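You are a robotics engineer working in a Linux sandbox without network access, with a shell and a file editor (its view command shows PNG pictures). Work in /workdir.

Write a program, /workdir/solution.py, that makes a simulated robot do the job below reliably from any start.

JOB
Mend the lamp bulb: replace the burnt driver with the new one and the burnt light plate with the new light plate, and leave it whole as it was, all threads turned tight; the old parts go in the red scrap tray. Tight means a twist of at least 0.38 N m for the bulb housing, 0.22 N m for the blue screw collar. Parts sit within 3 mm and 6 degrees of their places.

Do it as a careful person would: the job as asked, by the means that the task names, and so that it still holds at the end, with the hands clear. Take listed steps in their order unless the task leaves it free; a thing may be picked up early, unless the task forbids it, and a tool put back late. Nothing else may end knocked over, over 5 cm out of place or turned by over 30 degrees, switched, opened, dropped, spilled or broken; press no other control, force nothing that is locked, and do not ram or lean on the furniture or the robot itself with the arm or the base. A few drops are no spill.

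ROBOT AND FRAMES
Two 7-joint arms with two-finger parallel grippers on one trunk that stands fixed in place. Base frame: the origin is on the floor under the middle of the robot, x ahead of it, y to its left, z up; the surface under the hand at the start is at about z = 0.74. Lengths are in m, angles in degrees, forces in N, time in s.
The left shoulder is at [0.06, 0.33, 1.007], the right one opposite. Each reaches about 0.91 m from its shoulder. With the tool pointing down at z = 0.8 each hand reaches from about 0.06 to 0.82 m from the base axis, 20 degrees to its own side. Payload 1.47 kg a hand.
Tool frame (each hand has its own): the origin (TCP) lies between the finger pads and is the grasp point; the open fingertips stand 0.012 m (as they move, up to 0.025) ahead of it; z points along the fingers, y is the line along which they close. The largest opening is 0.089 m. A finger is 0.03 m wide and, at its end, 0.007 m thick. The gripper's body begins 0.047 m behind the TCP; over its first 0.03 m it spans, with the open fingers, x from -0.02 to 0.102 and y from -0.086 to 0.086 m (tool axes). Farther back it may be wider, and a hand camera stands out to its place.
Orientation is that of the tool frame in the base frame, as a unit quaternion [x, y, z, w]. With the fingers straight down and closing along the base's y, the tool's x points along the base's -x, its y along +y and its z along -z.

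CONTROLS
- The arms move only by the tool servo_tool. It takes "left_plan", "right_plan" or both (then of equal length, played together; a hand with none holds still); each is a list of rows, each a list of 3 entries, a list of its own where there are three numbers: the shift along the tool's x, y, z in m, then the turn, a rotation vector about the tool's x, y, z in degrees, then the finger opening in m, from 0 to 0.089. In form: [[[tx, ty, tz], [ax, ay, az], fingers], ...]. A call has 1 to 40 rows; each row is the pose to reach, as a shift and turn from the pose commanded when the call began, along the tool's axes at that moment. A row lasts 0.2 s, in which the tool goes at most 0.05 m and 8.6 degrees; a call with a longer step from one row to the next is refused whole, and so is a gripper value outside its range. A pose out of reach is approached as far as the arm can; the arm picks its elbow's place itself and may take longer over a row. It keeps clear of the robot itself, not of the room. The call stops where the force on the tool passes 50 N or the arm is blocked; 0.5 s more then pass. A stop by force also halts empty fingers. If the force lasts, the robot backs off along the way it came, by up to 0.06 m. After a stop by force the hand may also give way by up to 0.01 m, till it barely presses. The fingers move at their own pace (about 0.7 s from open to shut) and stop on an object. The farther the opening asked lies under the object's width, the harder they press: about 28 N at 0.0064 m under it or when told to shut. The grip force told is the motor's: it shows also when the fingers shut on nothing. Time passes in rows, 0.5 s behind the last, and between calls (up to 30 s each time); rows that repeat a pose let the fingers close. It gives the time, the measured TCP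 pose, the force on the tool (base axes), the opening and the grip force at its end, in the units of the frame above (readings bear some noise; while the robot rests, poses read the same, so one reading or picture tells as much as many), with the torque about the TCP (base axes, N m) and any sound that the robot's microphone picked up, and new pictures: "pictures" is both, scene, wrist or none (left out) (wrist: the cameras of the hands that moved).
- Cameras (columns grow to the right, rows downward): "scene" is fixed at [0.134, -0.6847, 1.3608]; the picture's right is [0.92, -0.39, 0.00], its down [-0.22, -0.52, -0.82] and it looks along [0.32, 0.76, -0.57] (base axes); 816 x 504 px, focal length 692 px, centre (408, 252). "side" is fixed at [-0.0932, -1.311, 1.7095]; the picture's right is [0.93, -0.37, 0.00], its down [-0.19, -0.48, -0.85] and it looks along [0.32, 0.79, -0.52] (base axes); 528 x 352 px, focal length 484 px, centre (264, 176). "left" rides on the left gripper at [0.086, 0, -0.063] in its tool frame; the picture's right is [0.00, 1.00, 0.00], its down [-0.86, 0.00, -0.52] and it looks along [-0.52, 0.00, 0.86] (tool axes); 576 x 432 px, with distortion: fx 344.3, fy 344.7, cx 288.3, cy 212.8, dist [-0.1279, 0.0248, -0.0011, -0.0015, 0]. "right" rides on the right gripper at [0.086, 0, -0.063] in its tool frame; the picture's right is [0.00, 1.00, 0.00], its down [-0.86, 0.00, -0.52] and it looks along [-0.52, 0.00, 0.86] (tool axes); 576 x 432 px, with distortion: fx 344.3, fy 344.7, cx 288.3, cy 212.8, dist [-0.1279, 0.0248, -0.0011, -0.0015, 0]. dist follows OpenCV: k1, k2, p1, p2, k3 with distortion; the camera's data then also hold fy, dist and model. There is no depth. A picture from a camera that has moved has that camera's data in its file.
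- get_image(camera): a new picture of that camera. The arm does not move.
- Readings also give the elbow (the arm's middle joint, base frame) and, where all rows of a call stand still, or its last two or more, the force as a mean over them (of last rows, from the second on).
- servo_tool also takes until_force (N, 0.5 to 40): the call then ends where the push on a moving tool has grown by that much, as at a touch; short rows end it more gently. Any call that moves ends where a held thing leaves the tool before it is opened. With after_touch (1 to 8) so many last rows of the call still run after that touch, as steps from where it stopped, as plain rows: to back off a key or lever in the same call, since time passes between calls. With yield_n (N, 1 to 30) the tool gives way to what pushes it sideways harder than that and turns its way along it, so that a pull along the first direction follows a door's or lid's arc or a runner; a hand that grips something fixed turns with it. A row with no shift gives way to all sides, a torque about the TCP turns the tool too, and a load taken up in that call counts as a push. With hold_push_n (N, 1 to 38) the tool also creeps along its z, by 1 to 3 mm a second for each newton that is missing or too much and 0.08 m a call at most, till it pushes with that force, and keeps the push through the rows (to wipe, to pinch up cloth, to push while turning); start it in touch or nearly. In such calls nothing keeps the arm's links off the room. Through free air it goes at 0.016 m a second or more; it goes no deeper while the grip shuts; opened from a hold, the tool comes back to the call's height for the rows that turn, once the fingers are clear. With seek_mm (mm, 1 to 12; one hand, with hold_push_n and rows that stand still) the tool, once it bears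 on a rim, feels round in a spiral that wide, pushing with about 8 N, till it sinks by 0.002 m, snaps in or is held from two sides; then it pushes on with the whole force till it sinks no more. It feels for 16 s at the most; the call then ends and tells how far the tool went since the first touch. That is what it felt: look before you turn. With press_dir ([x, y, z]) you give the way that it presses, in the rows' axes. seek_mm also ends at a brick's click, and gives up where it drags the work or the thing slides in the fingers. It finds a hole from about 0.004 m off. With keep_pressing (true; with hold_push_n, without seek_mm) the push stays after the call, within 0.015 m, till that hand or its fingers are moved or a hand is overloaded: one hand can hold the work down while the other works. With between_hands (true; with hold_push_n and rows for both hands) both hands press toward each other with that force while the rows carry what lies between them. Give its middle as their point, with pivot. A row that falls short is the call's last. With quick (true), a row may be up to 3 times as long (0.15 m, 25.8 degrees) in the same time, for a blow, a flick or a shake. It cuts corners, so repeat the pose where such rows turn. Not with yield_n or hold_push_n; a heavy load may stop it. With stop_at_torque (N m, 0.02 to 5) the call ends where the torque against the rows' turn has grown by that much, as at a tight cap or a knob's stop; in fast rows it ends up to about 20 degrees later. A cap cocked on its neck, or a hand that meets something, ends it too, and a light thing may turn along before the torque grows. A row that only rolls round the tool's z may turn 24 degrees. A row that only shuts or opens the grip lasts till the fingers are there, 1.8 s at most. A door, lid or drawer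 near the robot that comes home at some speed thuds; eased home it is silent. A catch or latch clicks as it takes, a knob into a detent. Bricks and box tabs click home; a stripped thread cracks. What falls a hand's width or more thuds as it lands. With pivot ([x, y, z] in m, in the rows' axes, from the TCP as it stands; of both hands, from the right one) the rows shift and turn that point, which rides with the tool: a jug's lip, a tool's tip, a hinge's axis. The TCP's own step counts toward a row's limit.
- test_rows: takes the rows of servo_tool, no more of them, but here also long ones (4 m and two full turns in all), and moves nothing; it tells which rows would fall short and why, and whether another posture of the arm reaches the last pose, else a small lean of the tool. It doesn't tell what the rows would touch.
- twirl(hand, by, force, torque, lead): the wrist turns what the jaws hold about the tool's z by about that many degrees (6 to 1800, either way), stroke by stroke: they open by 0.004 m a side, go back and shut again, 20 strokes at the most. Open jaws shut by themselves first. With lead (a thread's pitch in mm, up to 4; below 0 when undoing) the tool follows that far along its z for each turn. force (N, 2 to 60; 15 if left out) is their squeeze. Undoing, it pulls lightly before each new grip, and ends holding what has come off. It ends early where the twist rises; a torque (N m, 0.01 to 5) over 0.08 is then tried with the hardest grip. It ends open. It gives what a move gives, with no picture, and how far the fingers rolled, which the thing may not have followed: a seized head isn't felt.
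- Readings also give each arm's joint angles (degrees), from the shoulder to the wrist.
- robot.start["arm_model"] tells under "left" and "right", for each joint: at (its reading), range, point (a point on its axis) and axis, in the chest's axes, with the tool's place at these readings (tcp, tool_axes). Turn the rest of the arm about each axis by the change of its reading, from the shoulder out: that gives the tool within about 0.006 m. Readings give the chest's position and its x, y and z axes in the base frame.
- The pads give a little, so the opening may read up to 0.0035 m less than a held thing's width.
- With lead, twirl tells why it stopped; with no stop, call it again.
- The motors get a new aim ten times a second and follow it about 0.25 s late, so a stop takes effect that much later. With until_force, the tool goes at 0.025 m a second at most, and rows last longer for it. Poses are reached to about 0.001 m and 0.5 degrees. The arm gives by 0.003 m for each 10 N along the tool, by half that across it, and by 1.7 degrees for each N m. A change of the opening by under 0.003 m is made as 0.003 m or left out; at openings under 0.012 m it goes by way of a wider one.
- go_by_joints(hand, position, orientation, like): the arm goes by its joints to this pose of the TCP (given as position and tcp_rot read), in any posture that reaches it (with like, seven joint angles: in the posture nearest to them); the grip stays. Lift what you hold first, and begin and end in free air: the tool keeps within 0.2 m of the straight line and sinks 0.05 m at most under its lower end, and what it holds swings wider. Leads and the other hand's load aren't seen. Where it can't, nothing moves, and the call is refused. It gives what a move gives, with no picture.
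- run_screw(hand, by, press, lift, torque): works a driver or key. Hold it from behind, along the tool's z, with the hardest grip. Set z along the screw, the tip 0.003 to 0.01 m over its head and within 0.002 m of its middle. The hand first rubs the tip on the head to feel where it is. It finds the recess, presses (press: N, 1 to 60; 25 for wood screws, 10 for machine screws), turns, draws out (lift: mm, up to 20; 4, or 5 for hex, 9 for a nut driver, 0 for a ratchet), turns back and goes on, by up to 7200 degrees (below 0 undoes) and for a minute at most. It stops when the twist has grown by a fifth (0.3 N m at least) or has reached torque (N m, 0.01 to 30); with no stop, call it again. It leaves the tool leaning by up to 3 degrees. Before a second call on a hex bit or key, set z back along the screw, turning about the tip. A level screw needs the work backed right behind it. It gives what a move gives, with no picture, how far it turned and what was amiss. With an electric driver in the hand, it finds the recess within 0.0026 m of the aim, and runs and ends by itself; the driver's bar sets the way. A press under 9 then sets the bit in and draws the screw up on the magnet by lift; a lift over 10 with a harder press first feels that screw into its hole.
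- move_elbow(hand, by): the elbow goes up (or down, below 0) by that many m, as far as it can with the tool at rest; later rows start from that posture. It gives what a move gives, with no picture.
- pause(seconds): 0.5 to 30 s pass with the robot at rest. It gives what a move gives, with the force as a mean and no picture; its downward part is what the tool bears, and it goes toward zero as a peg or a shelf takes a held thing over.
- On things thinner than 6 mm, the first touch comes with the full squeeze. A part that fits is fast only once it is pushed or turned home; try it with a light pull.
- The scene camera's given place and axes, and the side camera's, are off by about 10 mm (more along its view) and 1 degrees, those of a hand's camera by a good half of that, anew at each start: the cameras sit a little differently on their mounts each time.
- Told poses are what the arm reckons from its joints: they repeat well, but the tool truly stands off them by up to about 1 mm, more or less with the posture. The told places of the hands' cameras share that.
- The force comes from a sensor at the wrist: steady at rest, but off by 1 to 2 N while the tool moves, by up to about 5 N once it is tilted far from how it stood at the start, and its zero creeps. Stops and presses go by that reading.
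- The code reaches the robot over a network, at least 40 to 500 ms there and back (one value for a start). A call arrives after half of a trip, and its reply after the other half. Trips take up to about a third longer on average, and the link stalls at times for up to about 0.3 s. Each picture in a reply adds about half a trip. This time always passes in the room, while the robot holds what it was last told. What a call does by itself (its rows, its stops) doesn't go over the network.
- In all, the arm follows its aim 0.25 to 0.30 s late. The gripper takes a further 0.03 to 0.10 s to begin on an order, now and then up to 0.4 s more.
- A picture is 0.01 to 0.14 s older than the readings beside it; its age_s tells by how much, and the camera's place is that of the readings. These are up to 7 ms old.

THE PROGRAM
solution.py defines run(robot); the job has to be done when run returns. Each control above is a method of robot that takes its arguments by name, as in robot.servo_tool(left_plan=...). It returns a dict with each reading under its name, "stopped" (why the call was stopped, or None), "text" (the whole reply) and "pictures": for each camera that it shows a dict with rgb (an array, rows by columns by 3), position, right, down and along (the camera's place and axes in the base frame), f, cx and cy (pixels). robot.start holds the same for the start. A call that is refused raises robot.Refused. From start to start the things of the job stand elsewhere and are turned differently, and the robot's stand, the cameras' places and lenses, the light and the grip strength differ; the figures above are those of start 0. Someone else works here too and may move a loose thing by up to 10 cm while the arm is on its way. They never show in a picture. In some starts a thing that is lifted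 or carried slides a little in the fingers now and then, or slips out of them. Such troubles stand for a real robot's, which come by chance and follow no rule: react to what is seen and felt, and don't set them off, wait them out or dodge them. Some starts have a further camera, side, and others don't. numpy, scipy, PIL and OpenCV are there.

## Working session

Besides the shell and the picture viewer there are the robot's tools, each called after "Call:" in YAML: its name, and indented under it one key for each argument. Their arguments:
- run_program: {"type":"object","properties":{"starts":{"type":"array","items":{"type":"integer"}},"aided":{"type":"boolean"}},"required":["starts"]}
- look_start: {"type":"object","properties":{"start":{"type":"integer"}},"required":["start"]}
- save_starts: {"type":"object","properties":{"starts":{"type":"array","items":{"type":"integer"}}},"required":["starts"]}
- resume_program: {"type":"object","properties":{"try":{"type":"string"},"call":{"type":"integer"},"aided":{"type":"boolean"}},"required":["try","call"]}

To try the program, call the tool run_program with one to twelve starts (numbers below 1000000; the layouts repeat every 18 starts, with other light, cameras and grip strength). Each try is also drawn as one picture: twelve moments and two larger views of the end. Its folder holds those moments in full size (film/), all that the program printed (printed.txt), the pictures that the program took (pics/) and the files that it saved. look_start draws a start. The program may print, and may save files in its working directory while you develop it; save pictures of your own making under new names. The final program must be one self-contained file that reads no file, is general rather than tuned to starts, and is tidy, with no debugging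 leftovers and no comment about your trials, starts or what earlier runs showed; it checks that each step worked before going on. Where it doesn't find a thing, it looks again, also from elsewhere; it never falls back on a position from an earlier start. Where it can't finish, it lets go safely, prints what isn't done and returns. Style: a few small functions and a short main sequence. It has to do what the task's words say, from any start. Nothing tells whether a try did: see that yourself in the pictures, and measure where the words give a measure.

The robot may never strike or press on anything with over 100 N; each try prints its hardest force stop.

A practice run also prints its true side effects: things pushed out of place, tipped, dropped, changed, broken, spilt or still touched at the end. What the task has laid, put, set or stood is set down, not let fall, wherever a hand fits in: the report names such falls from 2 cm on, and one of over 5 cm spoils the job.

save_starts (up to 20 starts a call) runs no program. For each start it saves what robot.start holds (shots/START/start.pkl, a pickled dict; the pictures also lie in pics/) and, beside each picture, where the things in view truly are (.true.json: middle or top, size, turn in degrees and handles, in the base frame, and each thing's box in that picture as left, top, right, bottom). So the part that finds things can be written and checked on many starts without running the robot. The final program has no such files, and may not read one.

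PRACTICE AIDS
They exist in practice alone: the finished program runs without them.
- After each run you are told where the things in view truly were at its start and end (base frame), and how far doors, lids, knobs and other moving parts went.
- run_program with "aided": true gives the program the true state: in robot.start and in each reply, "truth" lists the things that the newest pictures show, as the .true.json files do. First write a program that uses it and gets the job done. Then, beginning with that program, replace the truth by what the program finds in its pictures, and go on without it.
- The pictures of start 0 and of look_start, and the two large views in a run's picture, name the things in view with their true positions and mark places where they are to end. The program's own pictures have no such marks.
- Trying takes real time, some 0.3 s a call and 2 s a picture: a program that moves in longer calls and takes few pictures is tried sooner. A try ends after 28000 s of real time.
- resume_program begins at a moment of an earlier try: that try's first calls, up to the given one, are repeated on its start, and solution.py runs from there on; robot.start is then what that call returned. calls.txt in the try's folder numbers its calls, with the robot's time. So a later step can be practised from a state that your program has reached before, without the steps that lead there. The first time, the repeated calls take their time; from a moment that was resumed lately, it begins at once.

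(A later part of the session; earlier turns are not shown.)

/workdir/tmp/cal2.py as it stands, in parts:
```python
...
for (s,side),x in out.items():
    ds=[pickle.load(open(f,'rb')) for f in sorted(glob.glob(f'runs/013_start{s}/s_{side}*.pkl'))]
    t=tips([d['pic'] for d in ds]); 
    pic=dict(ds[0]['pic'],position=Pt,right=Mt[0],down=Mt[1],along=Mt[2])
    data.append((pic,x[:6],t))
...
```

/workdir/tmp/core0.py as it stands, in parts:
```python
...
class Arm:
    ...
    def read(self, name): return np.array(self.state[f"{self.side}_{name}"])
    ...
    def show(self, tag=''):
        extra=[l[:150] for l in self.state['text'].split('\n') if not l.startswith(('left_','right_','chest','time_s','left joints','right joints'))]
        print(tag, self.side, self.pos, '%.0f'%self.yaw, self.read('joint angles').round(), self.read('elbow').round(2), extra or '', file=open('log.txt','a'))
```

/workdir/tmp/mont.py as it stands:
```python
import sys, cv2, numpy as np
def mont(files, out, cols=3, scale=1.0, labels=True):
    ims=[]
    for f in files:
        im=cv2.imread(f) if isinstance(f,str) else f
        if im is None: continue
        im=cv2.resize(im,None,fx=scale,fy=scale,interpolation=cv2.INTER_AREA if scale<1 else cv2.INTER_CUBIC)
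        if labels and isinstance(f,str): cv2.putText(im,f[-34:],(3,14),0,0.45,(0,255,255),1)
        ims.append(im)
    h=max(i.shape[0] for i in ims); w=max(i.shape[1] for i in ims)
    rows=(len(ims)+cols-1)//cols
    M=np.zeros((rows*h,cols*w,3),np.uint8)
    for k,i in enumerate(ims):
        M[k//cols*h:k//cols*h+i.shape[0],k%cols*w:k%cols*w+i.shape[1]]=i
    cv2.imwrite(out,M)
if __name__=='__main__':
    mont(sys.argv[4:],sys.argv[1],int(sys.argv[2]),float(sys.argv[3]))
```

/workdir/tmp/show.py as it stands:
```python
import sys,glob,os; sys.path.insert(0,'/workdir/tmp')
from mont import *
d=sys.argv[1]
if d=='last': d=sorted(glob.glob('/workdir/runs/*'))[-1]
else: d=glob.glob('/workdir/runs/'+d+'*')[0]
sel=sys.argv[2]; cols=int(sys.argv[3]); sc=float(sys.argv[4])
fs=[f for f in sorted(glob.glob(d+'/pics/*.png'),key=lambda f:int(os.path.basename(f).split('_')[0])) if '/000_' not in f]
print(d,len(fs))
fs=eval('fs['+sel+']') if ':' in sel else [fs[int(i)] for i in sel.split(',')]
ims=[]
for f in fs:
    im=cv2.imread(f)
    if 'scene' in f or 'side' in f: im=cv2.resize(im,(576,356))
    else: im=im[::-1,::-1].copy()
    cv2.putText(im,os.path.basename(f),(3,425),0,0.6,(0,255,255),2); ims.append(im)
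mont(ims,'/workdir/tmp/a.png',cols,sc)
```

```bash
cd /workdir; python3 tmp/cal2.py
```

```text
[-0.21867949  0.21418384  0.29544285] [[  9.5 -34.  152.5 263.2]
 [ 20.8 -13.4 -24.2 -13.4]
 [  0.3 -22.9 -10.5 -23.1]
 [  3.5 -25.3 -22.6 -24.9]
 [ 15.  -19.9   4.7 -20.5]
 [ -5.2 -15.8 -12.3 -15.4]
 [ 20.2 -16.1 -20.1 -15.9]]
[ 216.3  232.6 -400.2] [-3.100e+00 -1.502e+02 -1.000e-01  1.459e+02] [array([-331.6,  202.9]), array([-250.3,  205.9]), array([-96.1, 212. ])]
[-1.9  3.4 71.2] [ 0.  -1.3  0.   1.3] [array([ 7.1, -1.7]), array([-1.1, -1.8]), array([-14.8,  -3.4])]
[-13.2 -24.3  15.5] [ 0.  -0.2  0.   0.2] [array([ 33.1, -10.8]), array([ 28.6, -10.5]), array([21.1, -9.5])]
[-14.6 -26.2  44.1] [-0.   1.1 -0.  -1.1] [array([ 35.8, -12.7]), array([ 27.4, -12.4]), array([ 11.4, -11.5])]
[ 23.1 -17.7  13.3] [ 0.  -1.7  0.   1.7] [array([26.6, 18.4]), array([23. , 17.6]), array([18. , 13.8])]
[-15.3 -18.4   9.4] [-0.   0.2 -0.  -0.2] [array([ 26.4, -12.8]), array([ 22.7, -12.6]), array([ 14.6, -12.4])]
[ 5.6 -4.6 64.4] [ 0.  -0.4  0.   0.4] [array([14.6,  4.8]), array([6.1, 4.3]), array([-9.1,  1.8])]
```

```bash
cd /workdir; sed -i "s#/s_{side}\*#/[sc]_{side}*#; s/g<0.6/g<0.5/" tmp/cal2.py; python3 tmp/cal2.py
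```

```text
[0.01043775 0.05158127 0.03216783] [[ 16.8 -39.5 131.3 258.2]
 [ 23.2 -42.5 -23.5 -41.9]
 [ 17.2 -38.4 -19.2 -38.7]
 [ 18.3 -39.4 -22.1 -39.9]
 [ 19.8 -38.  124.8 238.4]
 [ 14.4 -36.8 -19.7 -36.7]
 [ 23.2 -39.8 -23.1 -39.6]]
[ 52.1  53.1 -87.5] [-3.100e+00 -1.503e+02 -1.000e-01  1.461e+02] [array([-78. ,  46.9]), array([-60.2,  47.7]), array([-25.9,  49.5])]
[-0.5 -2.3 26.2] [ 0.  -1.5  0.   1.5] [array([13.5, -0.2]), array([10.8, -0.4]), array([ 7.1, -2.2])]
[-3.2 -8.9 12.7] [ 0.  -0.2  0.   0.2] [array([14.4, -0.5]), array([11.5, -0.3]), array([7.2, 0.7])]
[-3.5 -9.4 19.6] [-0.   1.4 -0.  -1.4] [array([13.7, -0.8]), array([10.4, -0.6]), array([ 3.7, -0.1])]
[ 52.1  55.9 -72.1] [-3.600e+00 -1.407e+02 -1.000e-01  1.362e+02] [array([-65.2,  42.1]), array([-51.3,  42.3]), array([-22.5,  40.2])]
[-3.7 -7.6 11.3] [-0.   0.3 -0.  -0.4] [array([13.5, -1.1]), array([10.4, -1. ]), array([ 3.5, -0.7])]
[ 1.3 -4.2 24.5] [ 0.  -0.3  0.   0.3] [array([12.9, -0. ]), array([ 9.9, -0.4]), array([ 4.8, -2.9])]
```

```bash
cd /workdir; python3 - <<'E'
import sys; sys.path.insert(0,'tmp')
from cal import *
ims=[]
for s,side in ((0,'left'),(5,'right'),(8,'left')):
    pics=[pickle.load(open(f,'rb'))['pic'] for f in sorted(glob.glob(f'runs/013_start{s}/s_{side}*.pkl'))]
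    g=np.max([cv2.GaussianBlur(p['rgb'],(0,0),1).max(2)/np.median(p['rgb'].max(2)) for p in pics],0)
    ims.append(cv2.applyColorMap(np.clip(g[200:]*200,0,255).astype(np.uint8),cv2.COLORMAP_JET))
mont(ims,'tmp/a.png',3,0.9)
E
```

```text
(no output)
```

View /workdir/tmp/a.png

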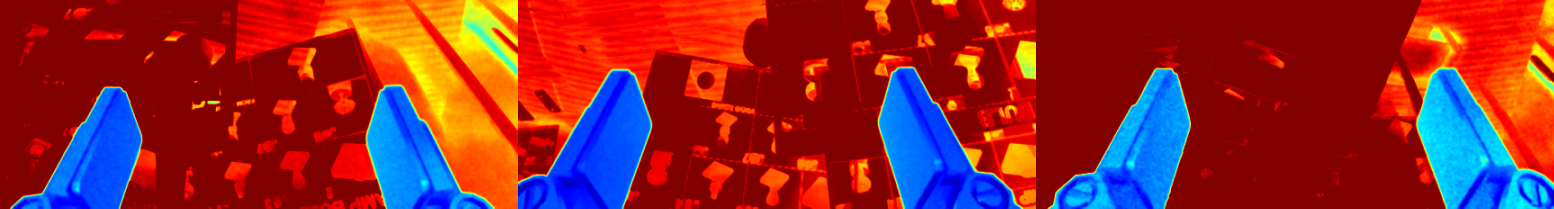

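```bash
cd /workdir; python3 - <<'E'
s=open('tmp/cal2.py').read()
i=s.index("    lab=cv2"); j=s.index("        m=v<")
s=s[:i]+'''    res=[]
    H,W=g.shape
    for side in (0,1):
        m=(g<0.68)&((np.arange(W)>W/2)==side)&(np.arange(H)>H/2)[:,None]
        lab=cv2.connectedComponents(m.astype(np.uint8))[1]
        v,x=np.nonzero(lab==np.bincount(lab[lab>0]).argmax())
'''+s[j:]
s=s.replace('[sc]_','s_')
open('tmp/cal2.py','w').write(s)
E
python3 tmp/cal2.py
```

```text
[0.01040039 0.05093664 0.01250102] [[-1.7 -0.8 -1.4  1.1]
 [ 0.4 -1.4  0.6 -2. ]
 [ 0.  -0.4 -0.2 -0.7]
 [-1.4  1.1 -1.   0.9]
 [ 0.7 -0.2 -0.8 -0.6]
 [-2.8  0.4 -0.4  0.6]
 [ 0.6  0.9 -1.   1.1]]
[ 2.4 -3.4 -4.6] [ 0.  -1.1  0.   1.1] [array([ 0.2, -0.5]), array([ 0.3, -0.4]), array([1.4, 0.3])]
[-0.4  8.4 10.5] [ 0.  -1.3  0.   1.3] [array([ 0.9, -0.1]), array([ 1.2, -0.4]), array([ 2.8, -2.2])]
[-3.1  1.9 -2.7] [ 0.  -0.3  0.   0.3] [array([0.5, 0. ]), array([0.7, 0.1]), array([2.2, 0.9])]
[-3.5  1.4  4.1] [-0.   1.1 -0.  -1.1] [array([-0.5, -0.3]), array([-0.6, -0.3]), array([-1.4,  0. ])]
[ 5.5  3.4 -3.2] [ 0.  -1.7  0.   1.6] [array([ 0.7, -0.4]), array([ 1., -1.]), array([ 3.6, -4.4])]
[-3.6  3.3 -4.2] [-0.   0.1 -0.  -0.1] [array([-0.4, -0.5]), array([-0.5, -0.5]), array([-1.7, -0.5])]
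[1.3 6.5 9. ] [ 0.  -0.5  0.   0.5] [array([-0.3, -0.3]), array([-0.3, -0.7]), array([ 0.2, -3.1])]
```

```bash
cd /workdir
cat > tmp/col.py <<'E'
from cal import *
import json
def chroma(rgb):
    l=np.log(cv2.GaussianBlur(rgb,(0,0),1).astype(np.float32)+4)
    return np.dstack([l[...,0]-l[...,1],l[...,1]-l[...,2],l[...,1]])
for s in range(0,18,1):
    st=pickle.load(open(f'shots/{s}/start.pkl','rb'))
    for side in ('left','right')[s%2:s%2+1]:
        p=st['pictures'][side]; c=chroma(p['rgb'])
        warm=(c[...,0]>0.03)&(c[...,0]<0.5)&(c[...,1]>0.2)&(c[...,1]<0.8)&(c[...,2]>4)
        t=np.median(c[warm],0); d=c-t
        def med(m): return np.median(d[m],0).round(2) if m.sum()>10 else None
        print(s,side[0],t.round(2),'sd',(1.48*np.median(abs(d[warm]),0)).round(3),'white',med((d[...,2]>0.3)&(d[...,1]<-0.2)),'blue',med(d[...,1]<-0.55),'green',med((d[...,0]<-0.6)&(d[...,1]>-0.1)),'red',med(d[...,0]>0.6))
E
python3 tmp/col.py
```

```text
0 l [0.18 0.28 4.68] sd [0.013 0.017 0.118] white [-0.15 -0.24  0.6 ] blue None green None red [ 0.67 -0.22 -0.43]
1 r [0.19 0.29 5.02] sd [0.014 0.018 0.103] white [-0.13 -0.23  0.41] blue None green [-0.88  0.3   0.01] red [ 0.83 -0.17 -0.96]
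2 l [0.22 0.29 4.79] sd [0.013 0.013 0.13 ] white [-0.15 -0.23  0.55] blue None green None red [ 0.77 -0.18 -0.82]
3 r [0.18 0.27 4.9 ] sd [0.015 0.016 0.107] white [-0.13 -0.22  0.42] blue None green [-0.88  0.31  0.07] red [ 0.89 -0.11 -1.21]
4 l [0.12 0.26 5.05] sd [0.015 0.013 0.145] white [-0.14 -0.23  0.45] blue None green [-0.88  0.37 -0.24] red [ 0.69 -0.2  -0.67]
5 r [0.2  0.3  4.91] sd [0.015 0.014 0.106] white [-0.14 -0.24  0.45] blue None green [-0.62  0.09  0.13] red [ 0.79 -0.07 -1.29]
6 l [0.18 0.27 4.8 ] sd [0.013 0.014 0.14 ] white [-0.14 -0.23  0.43] blue None green None red [ 0.72 -0.19 -0.7 ]
7 r [0.15 0.28 4.81] sd [0.014 0.014 0.127] white [-0.13 -0.24  0.52] blue None green [-0.9   0.3   0.07] red [ 0.86 -0.17 -0.92]
8 l [0.18 0.31 4.62] sd [0.018 0.017 0.14 ] white [-0.14 -0.25  0.42] blue None green [-0.82  0.37 -0.17] red [ 0.8  -0.18 -0.85]
9 r [0.21 0.3  4.96] sd [0.014 0.016 0.1  ] white [-0.13 -0.23  0.36] blue None green [-0.92  0.39 -0.31] red [ 0.88 -0.16 -0.99]
10 l [0.2  0.29 4.73] sd [0.017 0.015 0.173] white [-0.15 -0.24  0.55] blue None green [-0.85  0.24  0.08] red [ 0.69 -0.2  -0.63]
11 r [0.17 0.3  4.95] sd [0.015 0.015 0.101] white [-0.14 -0.24  0.39] blue None green [-0.89  0.3  -0.07] red [ 0.8  -0.18 -0.85]
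12 l [0.18 0.28 4.68] sd [0.011 0.015 0.114] white [-0.15 -0.24  0.54] blue None green None red [ 0.66 -0.22 -0.52]
13 r [0.16 0.29 5.  ] sd [0.012 0.017 0.092] white [-0.13 -0.24  0.37] blue None green [-0.85  0.3  -0.01] red [ 0.88 -0.16 -1.09]
14 l [0.23 0.3  4.61] sd [0.014 0.016 0.14 ] white [-0.15 -0.25  0.55] blue None green [-0.83  0.34 -0.2 ] red [ 0.73 -0.2  -0.69]
15 r [0.22 0.32 4.8 ] sd [0.017 0.015 0.128] white [-0.15 -0.24  0.43] blue None green [-0.82  0.26  0.07] red [ 0.81 -0.18 -0.86]
16 l [0.15 0.25 4.66] sd [0.014 0.016 0.121] white [-0.15 -0.23  0.52] blue None green [-0.91  0.3   0.06] red [ 0.73 -0.2  -0.75]
17 r [0.19 0.29 4.97] sd [0.016 0.013 0.118] white [-0.14 -0.23  0.49] blue None green [-0.75  0.17  0.07] red [ 0.8  -0.15 -0.93]
```

```bash
cd /workdir; cat > tmp/vis0.py <<'E'
import cv2, numpy as np
WOOD, PALE, BLUE, GREEN, YELLOW, RED, OTHER = range(7)
PAL=np.array([[90,150,190],[255,255,255],[255,80,0],[0,200,0],[0,255,255],[0,0,255],[30,30,30],[255,0,255]],np.uint8)
def log_colours(rgb):
    r, g, b = cv2.split(np.log(cv2.GaussianBlur(rgb.astype(np.float32), (0, 0), 0.8) + 4))
    return np.dstack([r - g, g - b, g])
def wood_colour(pictures):
    c = np.concatenate([log_colours(p)[::3, ::3].reshape(-1, 3) for p in pictures])
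    return np.median(c[(abs(c[:, 0] - 0.2) < 0.2) & (abs(c[:, 1] - 0.4) < 0.22) & (c[:, 2] > 4)], axis=0)
def classify(rgb, wood):
    a, b, v = cv2.split(log_colours(rgb) - wood)
    return np.select([
        (a > 0.35) & (b < 0.1),
        (a < -0.33) & (b > -0.15) & (v > -1.5),
        (a < -0.22) & (b < -0.38) ,
        (b > 0.2),
        (b < -0.11) & (a < -0.04) & (v > -0.6),
        (abs(a) < 0.05) & (abs(b) < 0.09) & (v > -0.7),
        ], [RED, GREEN, BLUE, YELLOW, PALE, WOOD], OTHER).astype(np.uint8)
E
python3 - <<'E'
import sys; sys.path.insert(0,'tmp')
from cal import *; from vis0 import *
rd=lambda f: cv2.imread(f)[...,::-1].copy()
w=wood_colour([pickle.load(open(f,'rb'))['pic']['rgb'] for f in glob.glob('runs/013_start0/s_right*.pkl')]); print(w)
ims=[];cl=[]
for f in ['006_start0/pics/178','007_start0/pics/234','007_start0/pics/238','006_start0/pics/183','002_start0/pics/021','013_start0/c_right4.pkl']:
    im=pickle.load(open('runs/'+f,'rb'))['pic']['rgb'] if 'pkl' in f else rd('runs/'+f+'_right.png')
    cl.append(PAL[classify(im,w)][::-1,::-1].copy())
mont(cl,'tmp/a.png',3,1.0)
E
```

```text
[0.18733859 0.31344175 4.867132  ]
```

View /workdir/tmp/a.png

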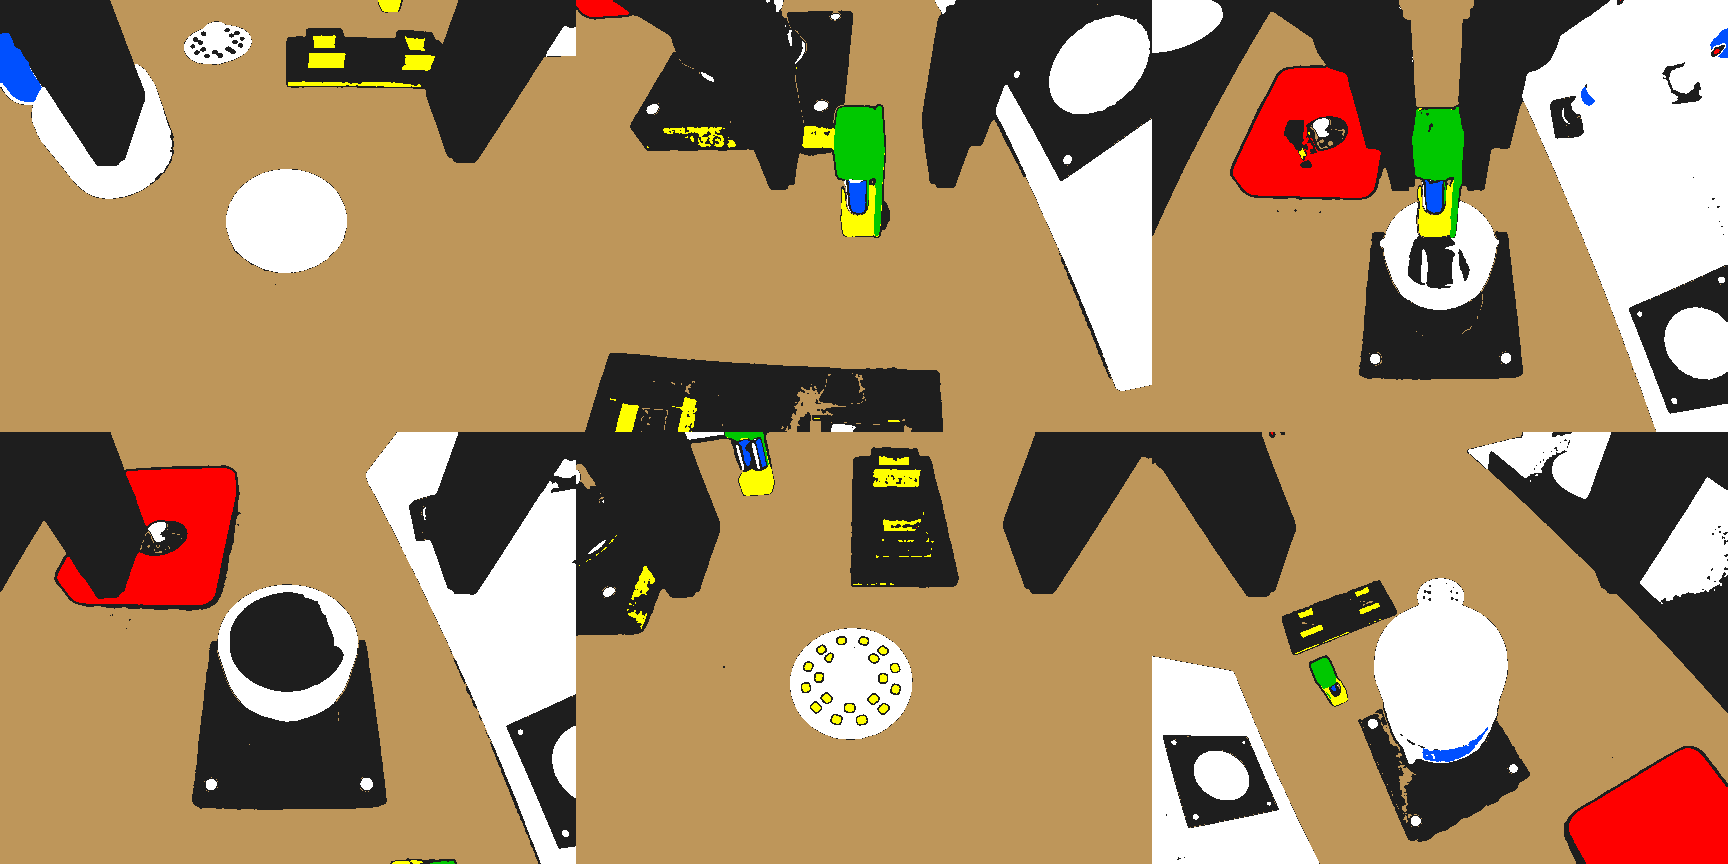

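```bash
mkdir -p /workdir/src; cd /workdir; cat > src/a_head.py <<'E'
"""Mend the lamp bulb: strip it down, swap driver and light plate, and build it up again."""
from dataclasses import dataclass, replace
from itertools import product

import cv2
import numpy as np
from scipy.optimize import least_squares
from scipy.spatial.transform import Rotation

TABLE = 0.74
OPEN = 0.089
UP = np.array([0.0, 0.0, 1.0])
WOOD, PALE, BLUE, GREEN, YELLOW, RED, DARK, HIDDEN = range(1, 9)


class Failed(Exception):
    """A step did not work out."""


def turn(axis, degrees):
    return Rotation.from_euler(axis, degrees, degrees=True).as_matrix()


def bearing(vector):
    return np.degrees(np.arctan2(vector[1], vector[0]))


def gap(a, b):
    return np.linalg.norm(np.asarray(a)[..., :2] - np.asarray(b)[..., :2], axis=-1)


# ---------------------------------------------------------------- the things

def box(colour, xs, ys, zs):
    return colour, np.array(list(product(xs, ys, zs))) / 1000


def drum(colour, *rings):
    """A convex body of revolution, from (height, radius) pairs in mm."""
    angles = np.linspace(0, 2 * np.pi, 24, endpoint=False)
    return colour, np.array([(r * np.cos(a), r * np.sin(a), z) for z, r in rings for a in angles]) / 1000


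@dataclass(eq=False)
class Thing:
    name: str
    shape: list             # convex coloured pieces, upright, with the foot at the origin
    key: int                # the colour that gives it away
    width: float = 0.0      # between the fingers
    hold: float = 0.0       # the TCP's height over its foot in the grip
    seat: float = 0.0       # its foot's height over the table in the bulb
    round: bool = True

    @property
    def points(self):
        return np.concatenate([points for _, points in self.shape])


def driver_shape(board, coils, foot):
    return [box(board, (5.2, 7), (-9, 9), (0, 50)), box(board, (-7, 5.2), (-8.5, 8.5), (36, 50)),
            box(coils, (-2.5, 5.2), (-7.5, 7.5), (11, 34)), box(foot, (-5, 5.2), (-7, 7), (0, 11))]


def plate_shape(disc):
    return [drum(disc, (0, 23), (2, 23)), drum(PALE, (2, 7), (14, 7))]


DIFFUSER = Thing("diffuser", [drum(PALE, (0, 28.5), (36, 28.5), (44, 26), (48, 19))], PALE, 0.057, 0.029, 0.113)
COLLAR = Thing("collar", [drum(BLUE, (0, 29.3), (27, 29.3)), drum(BLUE, (27, 24), (33, 24))], BLUE, 0.0585, 0.026, 0.086)
CUP = Thing("cooling cup", [drum(HIDDEN, (4, 24.4), (17, 24.4)), drum(PALE, (17, 24.4))], PALE, 0.0487, 0.029, 0.090)
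NEW_PLATE = Thing("new light plate", plate_shape(PALE), PALE, 0.014, 0.029, 0.107)
OLD_PLATE = Thing("burnt light plate", plate_shape(DARK), DARK, 0.014, 0.029, 0.107)
NEW_DRIVER = Thing("new driver", driver_shape(GREEN, BLUE, YELLOW), GREEN, 0.014, 0.061, 0.052, round=False)
OLD_DRIVER = Thing("burnt driver", driver_shape(DARK, DARK, DARK), DARK, 0.014, 0.061, 0.052, round=False)
TRAY = Thing("scrap tray", [box(RED, (-73, 73), (-58, 58), (0, 28))], RED, round=False)
BULB = Thing("bulb", [drum(HIDDEN, (20, 18), (50, 16), (76, 26), (86, 26)), drum(BLUE, (86, 29.3), (113, 29.3)),
                      drum(PALE, (113, 28.5), (149, 28.5), (157, 26), (161, 19))], BLUE)
BASE = Thing("base", [box(DARK, (-50, 50), (-50, 50), (0, 18)), drum(HIDDEN, (18, 27), (161, 31))], DARK, round=False)


@dataclass
class Pose:
    """Where a thing rests: the point under its middle, its heading, and how it has tipped over."""
    at: np.ndarray
    yaw: float = 0.0
    tip: float = 0.0
    roll: float = 0.0
    score: float = 0.0

    def place(self, thing):
        axes = turn("z", self.yaw) @ turn("y", -self.tip) @ turn("z", self.roll)
        points = thing.points @ axes.T
        middle = axes[:, 2] * thing.points[:, 2].max() / 2
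        shift = self.at - [middle[0], middle[1], points[:, 2].min() if self.tip else 0]
        return [(colour, piece @ axes.T + shift) for colour, piece in thing.shape]


E
cat > src/b_vision.py <<'E'
# ---------------------------------------------------------------- seeing

def lens(picture):
    return np.array([[picture["f"], 0, picture["cx"]], [0, picture["fy"], picture["cy"]], [0, 0, 1]])


def log_colours(picture):
    """Red over green, green over blue, and brightness of the undistorted picture, as logarithms."""
    rgb = cv2.undistort(picture["rgb"], lens(picture), np.array(picture["dist"], float))
    r, g, b = cv2.split(np.log(cv2.GaussianBlur(rgb.astype(np.float32), (0, 0), 0.8) + 4))
    return np.dstack([r - g, g - b, g])


class Camera:
    """A hand camera: colours are judged against the table, and its mount against the fingertips."""

    TIPS = np.array([[0.0104, -0.0509, 0.0125], [0.0104, 0.0509, 0.0125]])

    def __init__(self, pictures, tcp, axes):
        """From pictures of the table with open fingers, the last one taken at this tool pose."""
        colours = np.array([log_colours(picture) for picture in pictures])
        a, b, v = np.moveaxis(colours, -1, 0)
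        self.wood = np.median(colours[(abs(a - 0.2) < 0.2) & (abs(b - 0.4) < 0.22) & (v > 4)], axis=0)
        dark = np.max(v - np.median(v, axis=(1, 2), keepdims=True), axis=0) < -0.35
        dark[:len(dark) // 2] = False
        blobs, stats = cv2.connectedComponentsWithStats(dark.astype(np.uint8))[1:3]
        fingers = sorted(1 + np.argsort(stats[1:, cv2.CC_STAT_AREA])[-2:], key=lambda k: stats[k, 0])
        self.fingers = cv2.dilate(np.isin(blobs, fingers).astype(np.uint8), np.ones((7, 7))) > 0
        seen = []
        for k in fingers:
            pixels = np.argwhere(blobs == k)[:, ::-1]
            seen.append(pixels[pixels[:, 1] < pixels[:, 1].min() + 10].mean(axis=0))

        def misfit(error):
            self.error = error
            return (View(self, pictures[-1], None).project(tcp + self.TIPS @ axes.T) - seen).ravel()
        self.error = least_squares(misfit, np.zeros(4), x_scale=1e-3).x

    def view(self, picture):
        a, b, v = cv2.split(log_colours(picture) - self.wood)
        tests = {HIDDEN: self.fingers,
                 RED: (a > 0.3) & (b < 0.1),
                 GREEN: (a < -0.33) & (b > -0.15) & (v > -1.5),
                 BLUE: (a < -0.22) & (b < -0.33) & (v > -1.5),
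                 YELLOW: (b > 0.17) & (a < 0.3 * b),
                 PALE: (b < -0.1) & (a < -0.03) & (v > -0.6),
                 WOOD: (abs(a) < 0.05) & (abs(b) < 0.1) & (v > -0.7)}
        return View(self, picture, np.select(list(tests.values()), list(tests), DARK).astype(np.uint8))


class View:
    """A picture sorted into colours, with its camera's corrected pose."""

    def __init__(self, camera, picture, colours):
        axes = np.array([picture["right"], picture["down"], picture["along"]])
        self.eye = picture["position"] + camera.error[:3] @ axes
        self.matrix = lens(picture) @ turn("z", -np.degrees(camera.error[3])) @ axes
        self.colours = colours

    def project(self, points):
        q = (points - self.eye) @ self.matrix.T
        return q[..., :2] / np.maximum(q[..., 2:], 0.01)

    def on_level(self, pixel, z):
        ray = np.linalg.solve(self.matrix, [*pixel, 1])
        return self.eye + ray * (z - self.eye[2]) / min(ray[2], -0.01)

    def sample(self, points):
        u, v = np.moveaxis(self.project(points).astype(np.float32), -1, 0)
        return cv2.remap(self.colours, u, v, cv2.INTER_NEAREST, borderValue=HIDDEN)

    def overlay(self, pieces):
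        """The pieces as they would show, and the colours seen there, with a margin all round."""
        outlines = [(colour, self.project(points), np.linalg.norm(points.mean(axis=0) - self.eye))
                    for colour, points in pieces]
        pixels = np.concatenate([outline for _, outline, _ in outlines]).clip(-200, 800)
        low, high = pixels.min(axis=0).astype(int) - 6, pixels.max(axis=0).astype(int) + 7
        seen = cv2.warpAffine(self.colours, np.c_[np.eye(2), -low], tuple(high - low),
                              flags=cv2.INTER_NEAREST, borderValue=HIDDEN)
        drawn = np.zeros_like(seen)
        for colour, outline, _ in sorted(outlines, key=lambda item: -item[2]):
            cv2.fillConvexPoly(drawn, cv2.convexHull(((outline - low) * 16).astype(np.int32)), colour, shift=4)
        return drawn, seen

    def match(self, pieces):
        """Up to 1: the share of the shape that shows its colours, less what spills over its outline."""
        drawn, seen = self.overlay(pieces)
        inside = (drawn > 0) & (drawn != HIDDEN)
        rim = cv2.dilate(drawn, np.ones((9, 9))).astype(bool) & (drawn == 0)
        spill = rim & np.isin(seen, [colour for colour, _ in pieces if colour != HIDDEN])
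        visible = max((inside & (seen != HIDDEN)).sum(), 0.8 * inside.sum(), 1)
        return ((inside & (seen == drawn)).sum() - spill.sum()) / visible


def refine(views, thing, pose, step=0.004, finest=0.0002):
    """Shift and turn a pose until the thing's shape fits the views best."""
    def rated(trial):
        pieces = trial.place(thing)
        return replace(trial, score=np.mean([view.match(pieces) for view in views]))
    moves = [(1, 0, 0), (0, 1, 0)] + [(0, 0, 1)] * bool(pose.tip or not thing.round)
    pose = rated(pose)
    while step >= finest:
        best = max((rated(replace(pose, at=pose.at + [s * x, s * y, 0], yaw=pose.yaw + 3000 * s * a))
                    for x, y, a in moves for s in (step, -step)), key=lambda trial: trial.score)
        if best.score > pose.score:
            pose = best
        else:
            step /= 2
    return pose


def sightings(view, thing, level=TABLE):
    """Rough places of the blobs that have the thing's key colour and about its size."""
    mask = cv2.morphologyEx((view.colours == thing.key).astype(np.uint8), cv2.MORPH_CLOSE, np.ones((5, 5)))
    stats, middles = cv2.connectedComponentsWithStats(mask)[2:]
    height = np.concatenate([points for colour, points in thing.shape if colour == thing.key])[:, 2].mean()
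    for area, middle in zip(stats[1:, cv2.CC_STAT_AREA], middles[1:]):
        at = view.on_level(middle, level + height) - height * UP
        if area > 25 and gap(at, view.eye) < 0.8:
            expected = (view.overlay(Pose(at).place(thing))[0] == thing.key).sum()
            if 0.25 * expected < area < 4 * expected:
                yield at


def fit(views, thing, at):
    """The best fitting pose near a rough place, upright or tipped over."""
    yaws = range(0, 360, 30)
    trials = [Pose(at, yaw) for yaw in ([0] if thing.round else yaws)]
    if thing in (NEW_DRIVER, OLD_DRIVER):
        trials += [Pose(at, yaw, 90, roll) for yaw in yaws for roll in (0, 90, 180, 270)]
    trials = sorted((refine(views, thing, trial, 0.004, 0.004) for trial in trials), key=lambda trial: -trial.score)
    return max((refine(views, thing, trial, 0.002) for trial in trials[:6]), key=lambda trial: trial.score)


E
cat > tmp/tv.py <<'E'
import sys,glob,pickle,time
exec(open('src/a_head.py').read()+open('src/b_vision.py').read())
PAL=np.array([[0,0,0],[90,150,190],[255,255,255],[255,80,0],[0,200,0],[0,255,255],[0,0,255],[30,30,30],[120,0,120]],np.uint8)
NAMES={'bulb':'bulb housing','base':'bulb housing','scrap tray':'red scrap tray','diffuser':'white diffuser','collar':'blue screw collar'}
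def load(s,side):
    S=[pickle.load(open(f,'rb')) for f in sorted(glob.glob(f'runs/013_start{s}/s_{side}*.pkl'))]
    C=[pickle.load(open(f,'rb')) for f in sorted(glob.glob(f'runs/013_start{s}/c_{side}*.pkl'))]
    cam=Camera([d['pic'] for d in S],S[-1]['pos'],S[-1]['axes'])
    return cam,S,C
if __name__=='__main__':
  for s in (0,4,5,8):
    for side in ('left','right')[:1+(s==5)]:
        cam,S,C=load(s,side); print(s,side,(cam.error*1e3).round(1))
        tr={t['name']:t for d in S+C for t in d['truth']}
        for th in (BULB,TRAY,NEW_DRIVER,NEW_PLATE):
            t=tr.get(NAMES.get(th.name,th.name)) or tr['bulb scrap']; c=np.array(t.get('centre',t.get('top'))); out=[]; t0=time.time()
            for d in S+[None]+C[:4]:
                if d is None: out.append('||'); continue
                v=cam.view(d['pic'])
                for at in sightings(v,th):
                    p=fit([v],th,at)
                    if p.score>0.4: out.append('%.2f(%.0f,%.0f%s)'%(p.score,*((p.at-c)[:2]*1e3),'' if th.round else ' y%.0f t%d'%((p.yaw-t['yaw']-90*(th is NEW_DRIVER)+180)%360-180,p.tip)))
            print('  ',th.name[-6:],*out,'%.1fs'%(time.time()-t0))
E
python3 tmp/tv.py
```

```text
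0 left [ 3.  -3.  -4.7  5. ]
   bulb 0.83(-1,0) || 0.93(-1,0) 0.95(-1,-0) 0.95(-1,-1) 0.93(-0,-0) 0.3s
   p tray 0.98(-2,2 y-180 t0) 0.97(-1,2 y-179 t0) || 0.43(65,-6 y-172 t0) 0.98(-3,2 y-180 t0) 0.98(-3,-0 y-179 t0) 0.69(-17,-45 y74 t0) 1.9s
   driver 0.59(10,-9 y144 t90) || 0.63(-2,-0 y-6 t0) 0.73(-2,-1 y1 t0) 0.77(-1,-2 y178 t0) 0.62(0,-1 y-176 t0) 3.0s
    plate 0.53(264,72) 0.51(-24,640) 0.89(-1,2) 0.44(105,94) 0.49(241,76) || 0.83(0,-0) 0.76(261,99) 0.77(540,-249) 0.83(250,116) 0.59(-276,549) 0.81(196,275) 0.74(-1,-3) 0.60(243,75) 0.43(-231,-161) 0.42(-178,-222) 0.2s
4 left [-3.2  2.4 -2.9  1.3]
   bulb 0.76(-2,3) 0.58(-16,9) || 0.94(0,1) 0.94(1,-0) 0.93(0,-0) 0.91(1,-0) 0.2s
   p tray 0.96(-0,1 y-179 t0) 0.97(-1,3 y-180 t0) 0.97(-2,0 y-180 t0) || 0.90(3,-0 y177 t0) 0.69(-3,-1 y179 t0) 0.98(0,-0 y-179 t0) 1.5s
   driver 0.77(-3,5 y24 t0) || 0.77(4,1 y-0 t0) 1.2s
    plate 0.56(-506,315) 0.51(-417,199) 0.52(-6,9) 0.45(-494,213) 0.47(-452,60) 0.54(-396,125) 0.52(131,-178) 0.64(-386,391) 0.65(124,-193) || 0.73(125,-185) 0.72(1,-1) 0.71(165,485) 0.45(-56,475) 0.53(-386,-383) 0.70(-510,340) 0.50(-607,90) 0.73(2,1) 0.3s
5 left [-3.4  1.8  3.8 -4.9]
   bulb 0.90(1,-2) 0.56(-17,5) || 0.95(-0,1) 0.95(-1,1) 0.94(-1,1) 0.93(-1,-1) 0.2s
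   p tray 0.98(3,-1 y-180 t0) 0.97(3,-0 y-180 t0) 0.96(0,-0 y-180 t0) || 0.48(53,-42 y104 t0) 0.99(2,7 y-180 t0) 1.2s
   driver 0.84(1,-2 y-1 t90) || 0.42(8,24 y-76 t0) 0.77(-2,1 y1 t90) 0.65(-4,-12 y-25 t90) 2.6s
    plate 0.89(1,-2) 0.58(174,-215) 0.87(2,-1) 0.73(176,-199) 0.63(-15,-164) 0.82(0,-0) 0.66(150,-209) || 0.73(172,-190) 0.83(158,-172) 0.56(-403,257) 0.72(-2,2) 0.75(-418,-353) 0.62(-395,425) 0.74(-2,-0) 0.65(151,-213) 0.2s
5 right [ 5.   3.8 -2.5 10. ]
   bulb 0.51(-24,-18) 0.87(-3,-4) 0.73(12,0) || 0.93(2,-0) 0.93(-2,-1) 0.93(-2,-0) 0.2s
   p tray 0.97(-2,-7 y-180 t0) || 0.97(4,-1 y-180 t0) 0.41(41,-73 y178 t0) 0.8s
   driver 0.91(-5,-4 y-1 t90) 0.87(-2,-5 y2 t90) 0.41(17,7 y-170 t0) || 0.74(1,5 y3 t90) 0.86(-4,-2 y2 t90) 0.88(-4,-2 y2 t90) 4.2s
    plate 0.77(165,-173) 0.51(-314,111) 0.42(-314,213) 0.94(-5,-6) 0.80(166,-189) 0.63(-25,-35) 0.81(147,-176) || 0.47(268,460) 0.72(-4,-1) 0.79(159,-196) 0.75(-3,-2) 0.68(167,-200) 0.2s
8 left [  1.8   6.9 -11.8  89.9]
   bulb 0.78(-27,-22) 0.75(12,-12) 0.89(-16,7) || 0.89(-1,8) 0.89(-8,4) 0.87(-3,-8) 0.86(4,-5) 0.4s
   p tray 0.96(3,-10 y174 t0) 0.94(37,-4 y175 t0) 0.94(4,11 y175 t0) || 0.93(14,22 y175 t0) 0.82(4,29 y85 t0) 0.78(-10,-29 y-95 t0) 1.4s
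   driver 0.78(-29,3 y5 t0) 0.84(3,-3 y-20 t0) 0.69(-19,20 y-5 t0) || 0.70(-19,10 y-4 t0) 0.64(-7,-10 y-118 t90) 3.5s
    plate 0.45(-281,507) 0.47(-251,393) 0.91(-19,-2) 0.85(196,219) || 0.75(220,235) 0.59(316,798) 0.74(197,240) 0.45(-252,630) 0.43(-34,-19) 0.46(-223,562) 0.56(-310,-65) 0.76(224,190) 0.81(-14,-10) 0.2s
```

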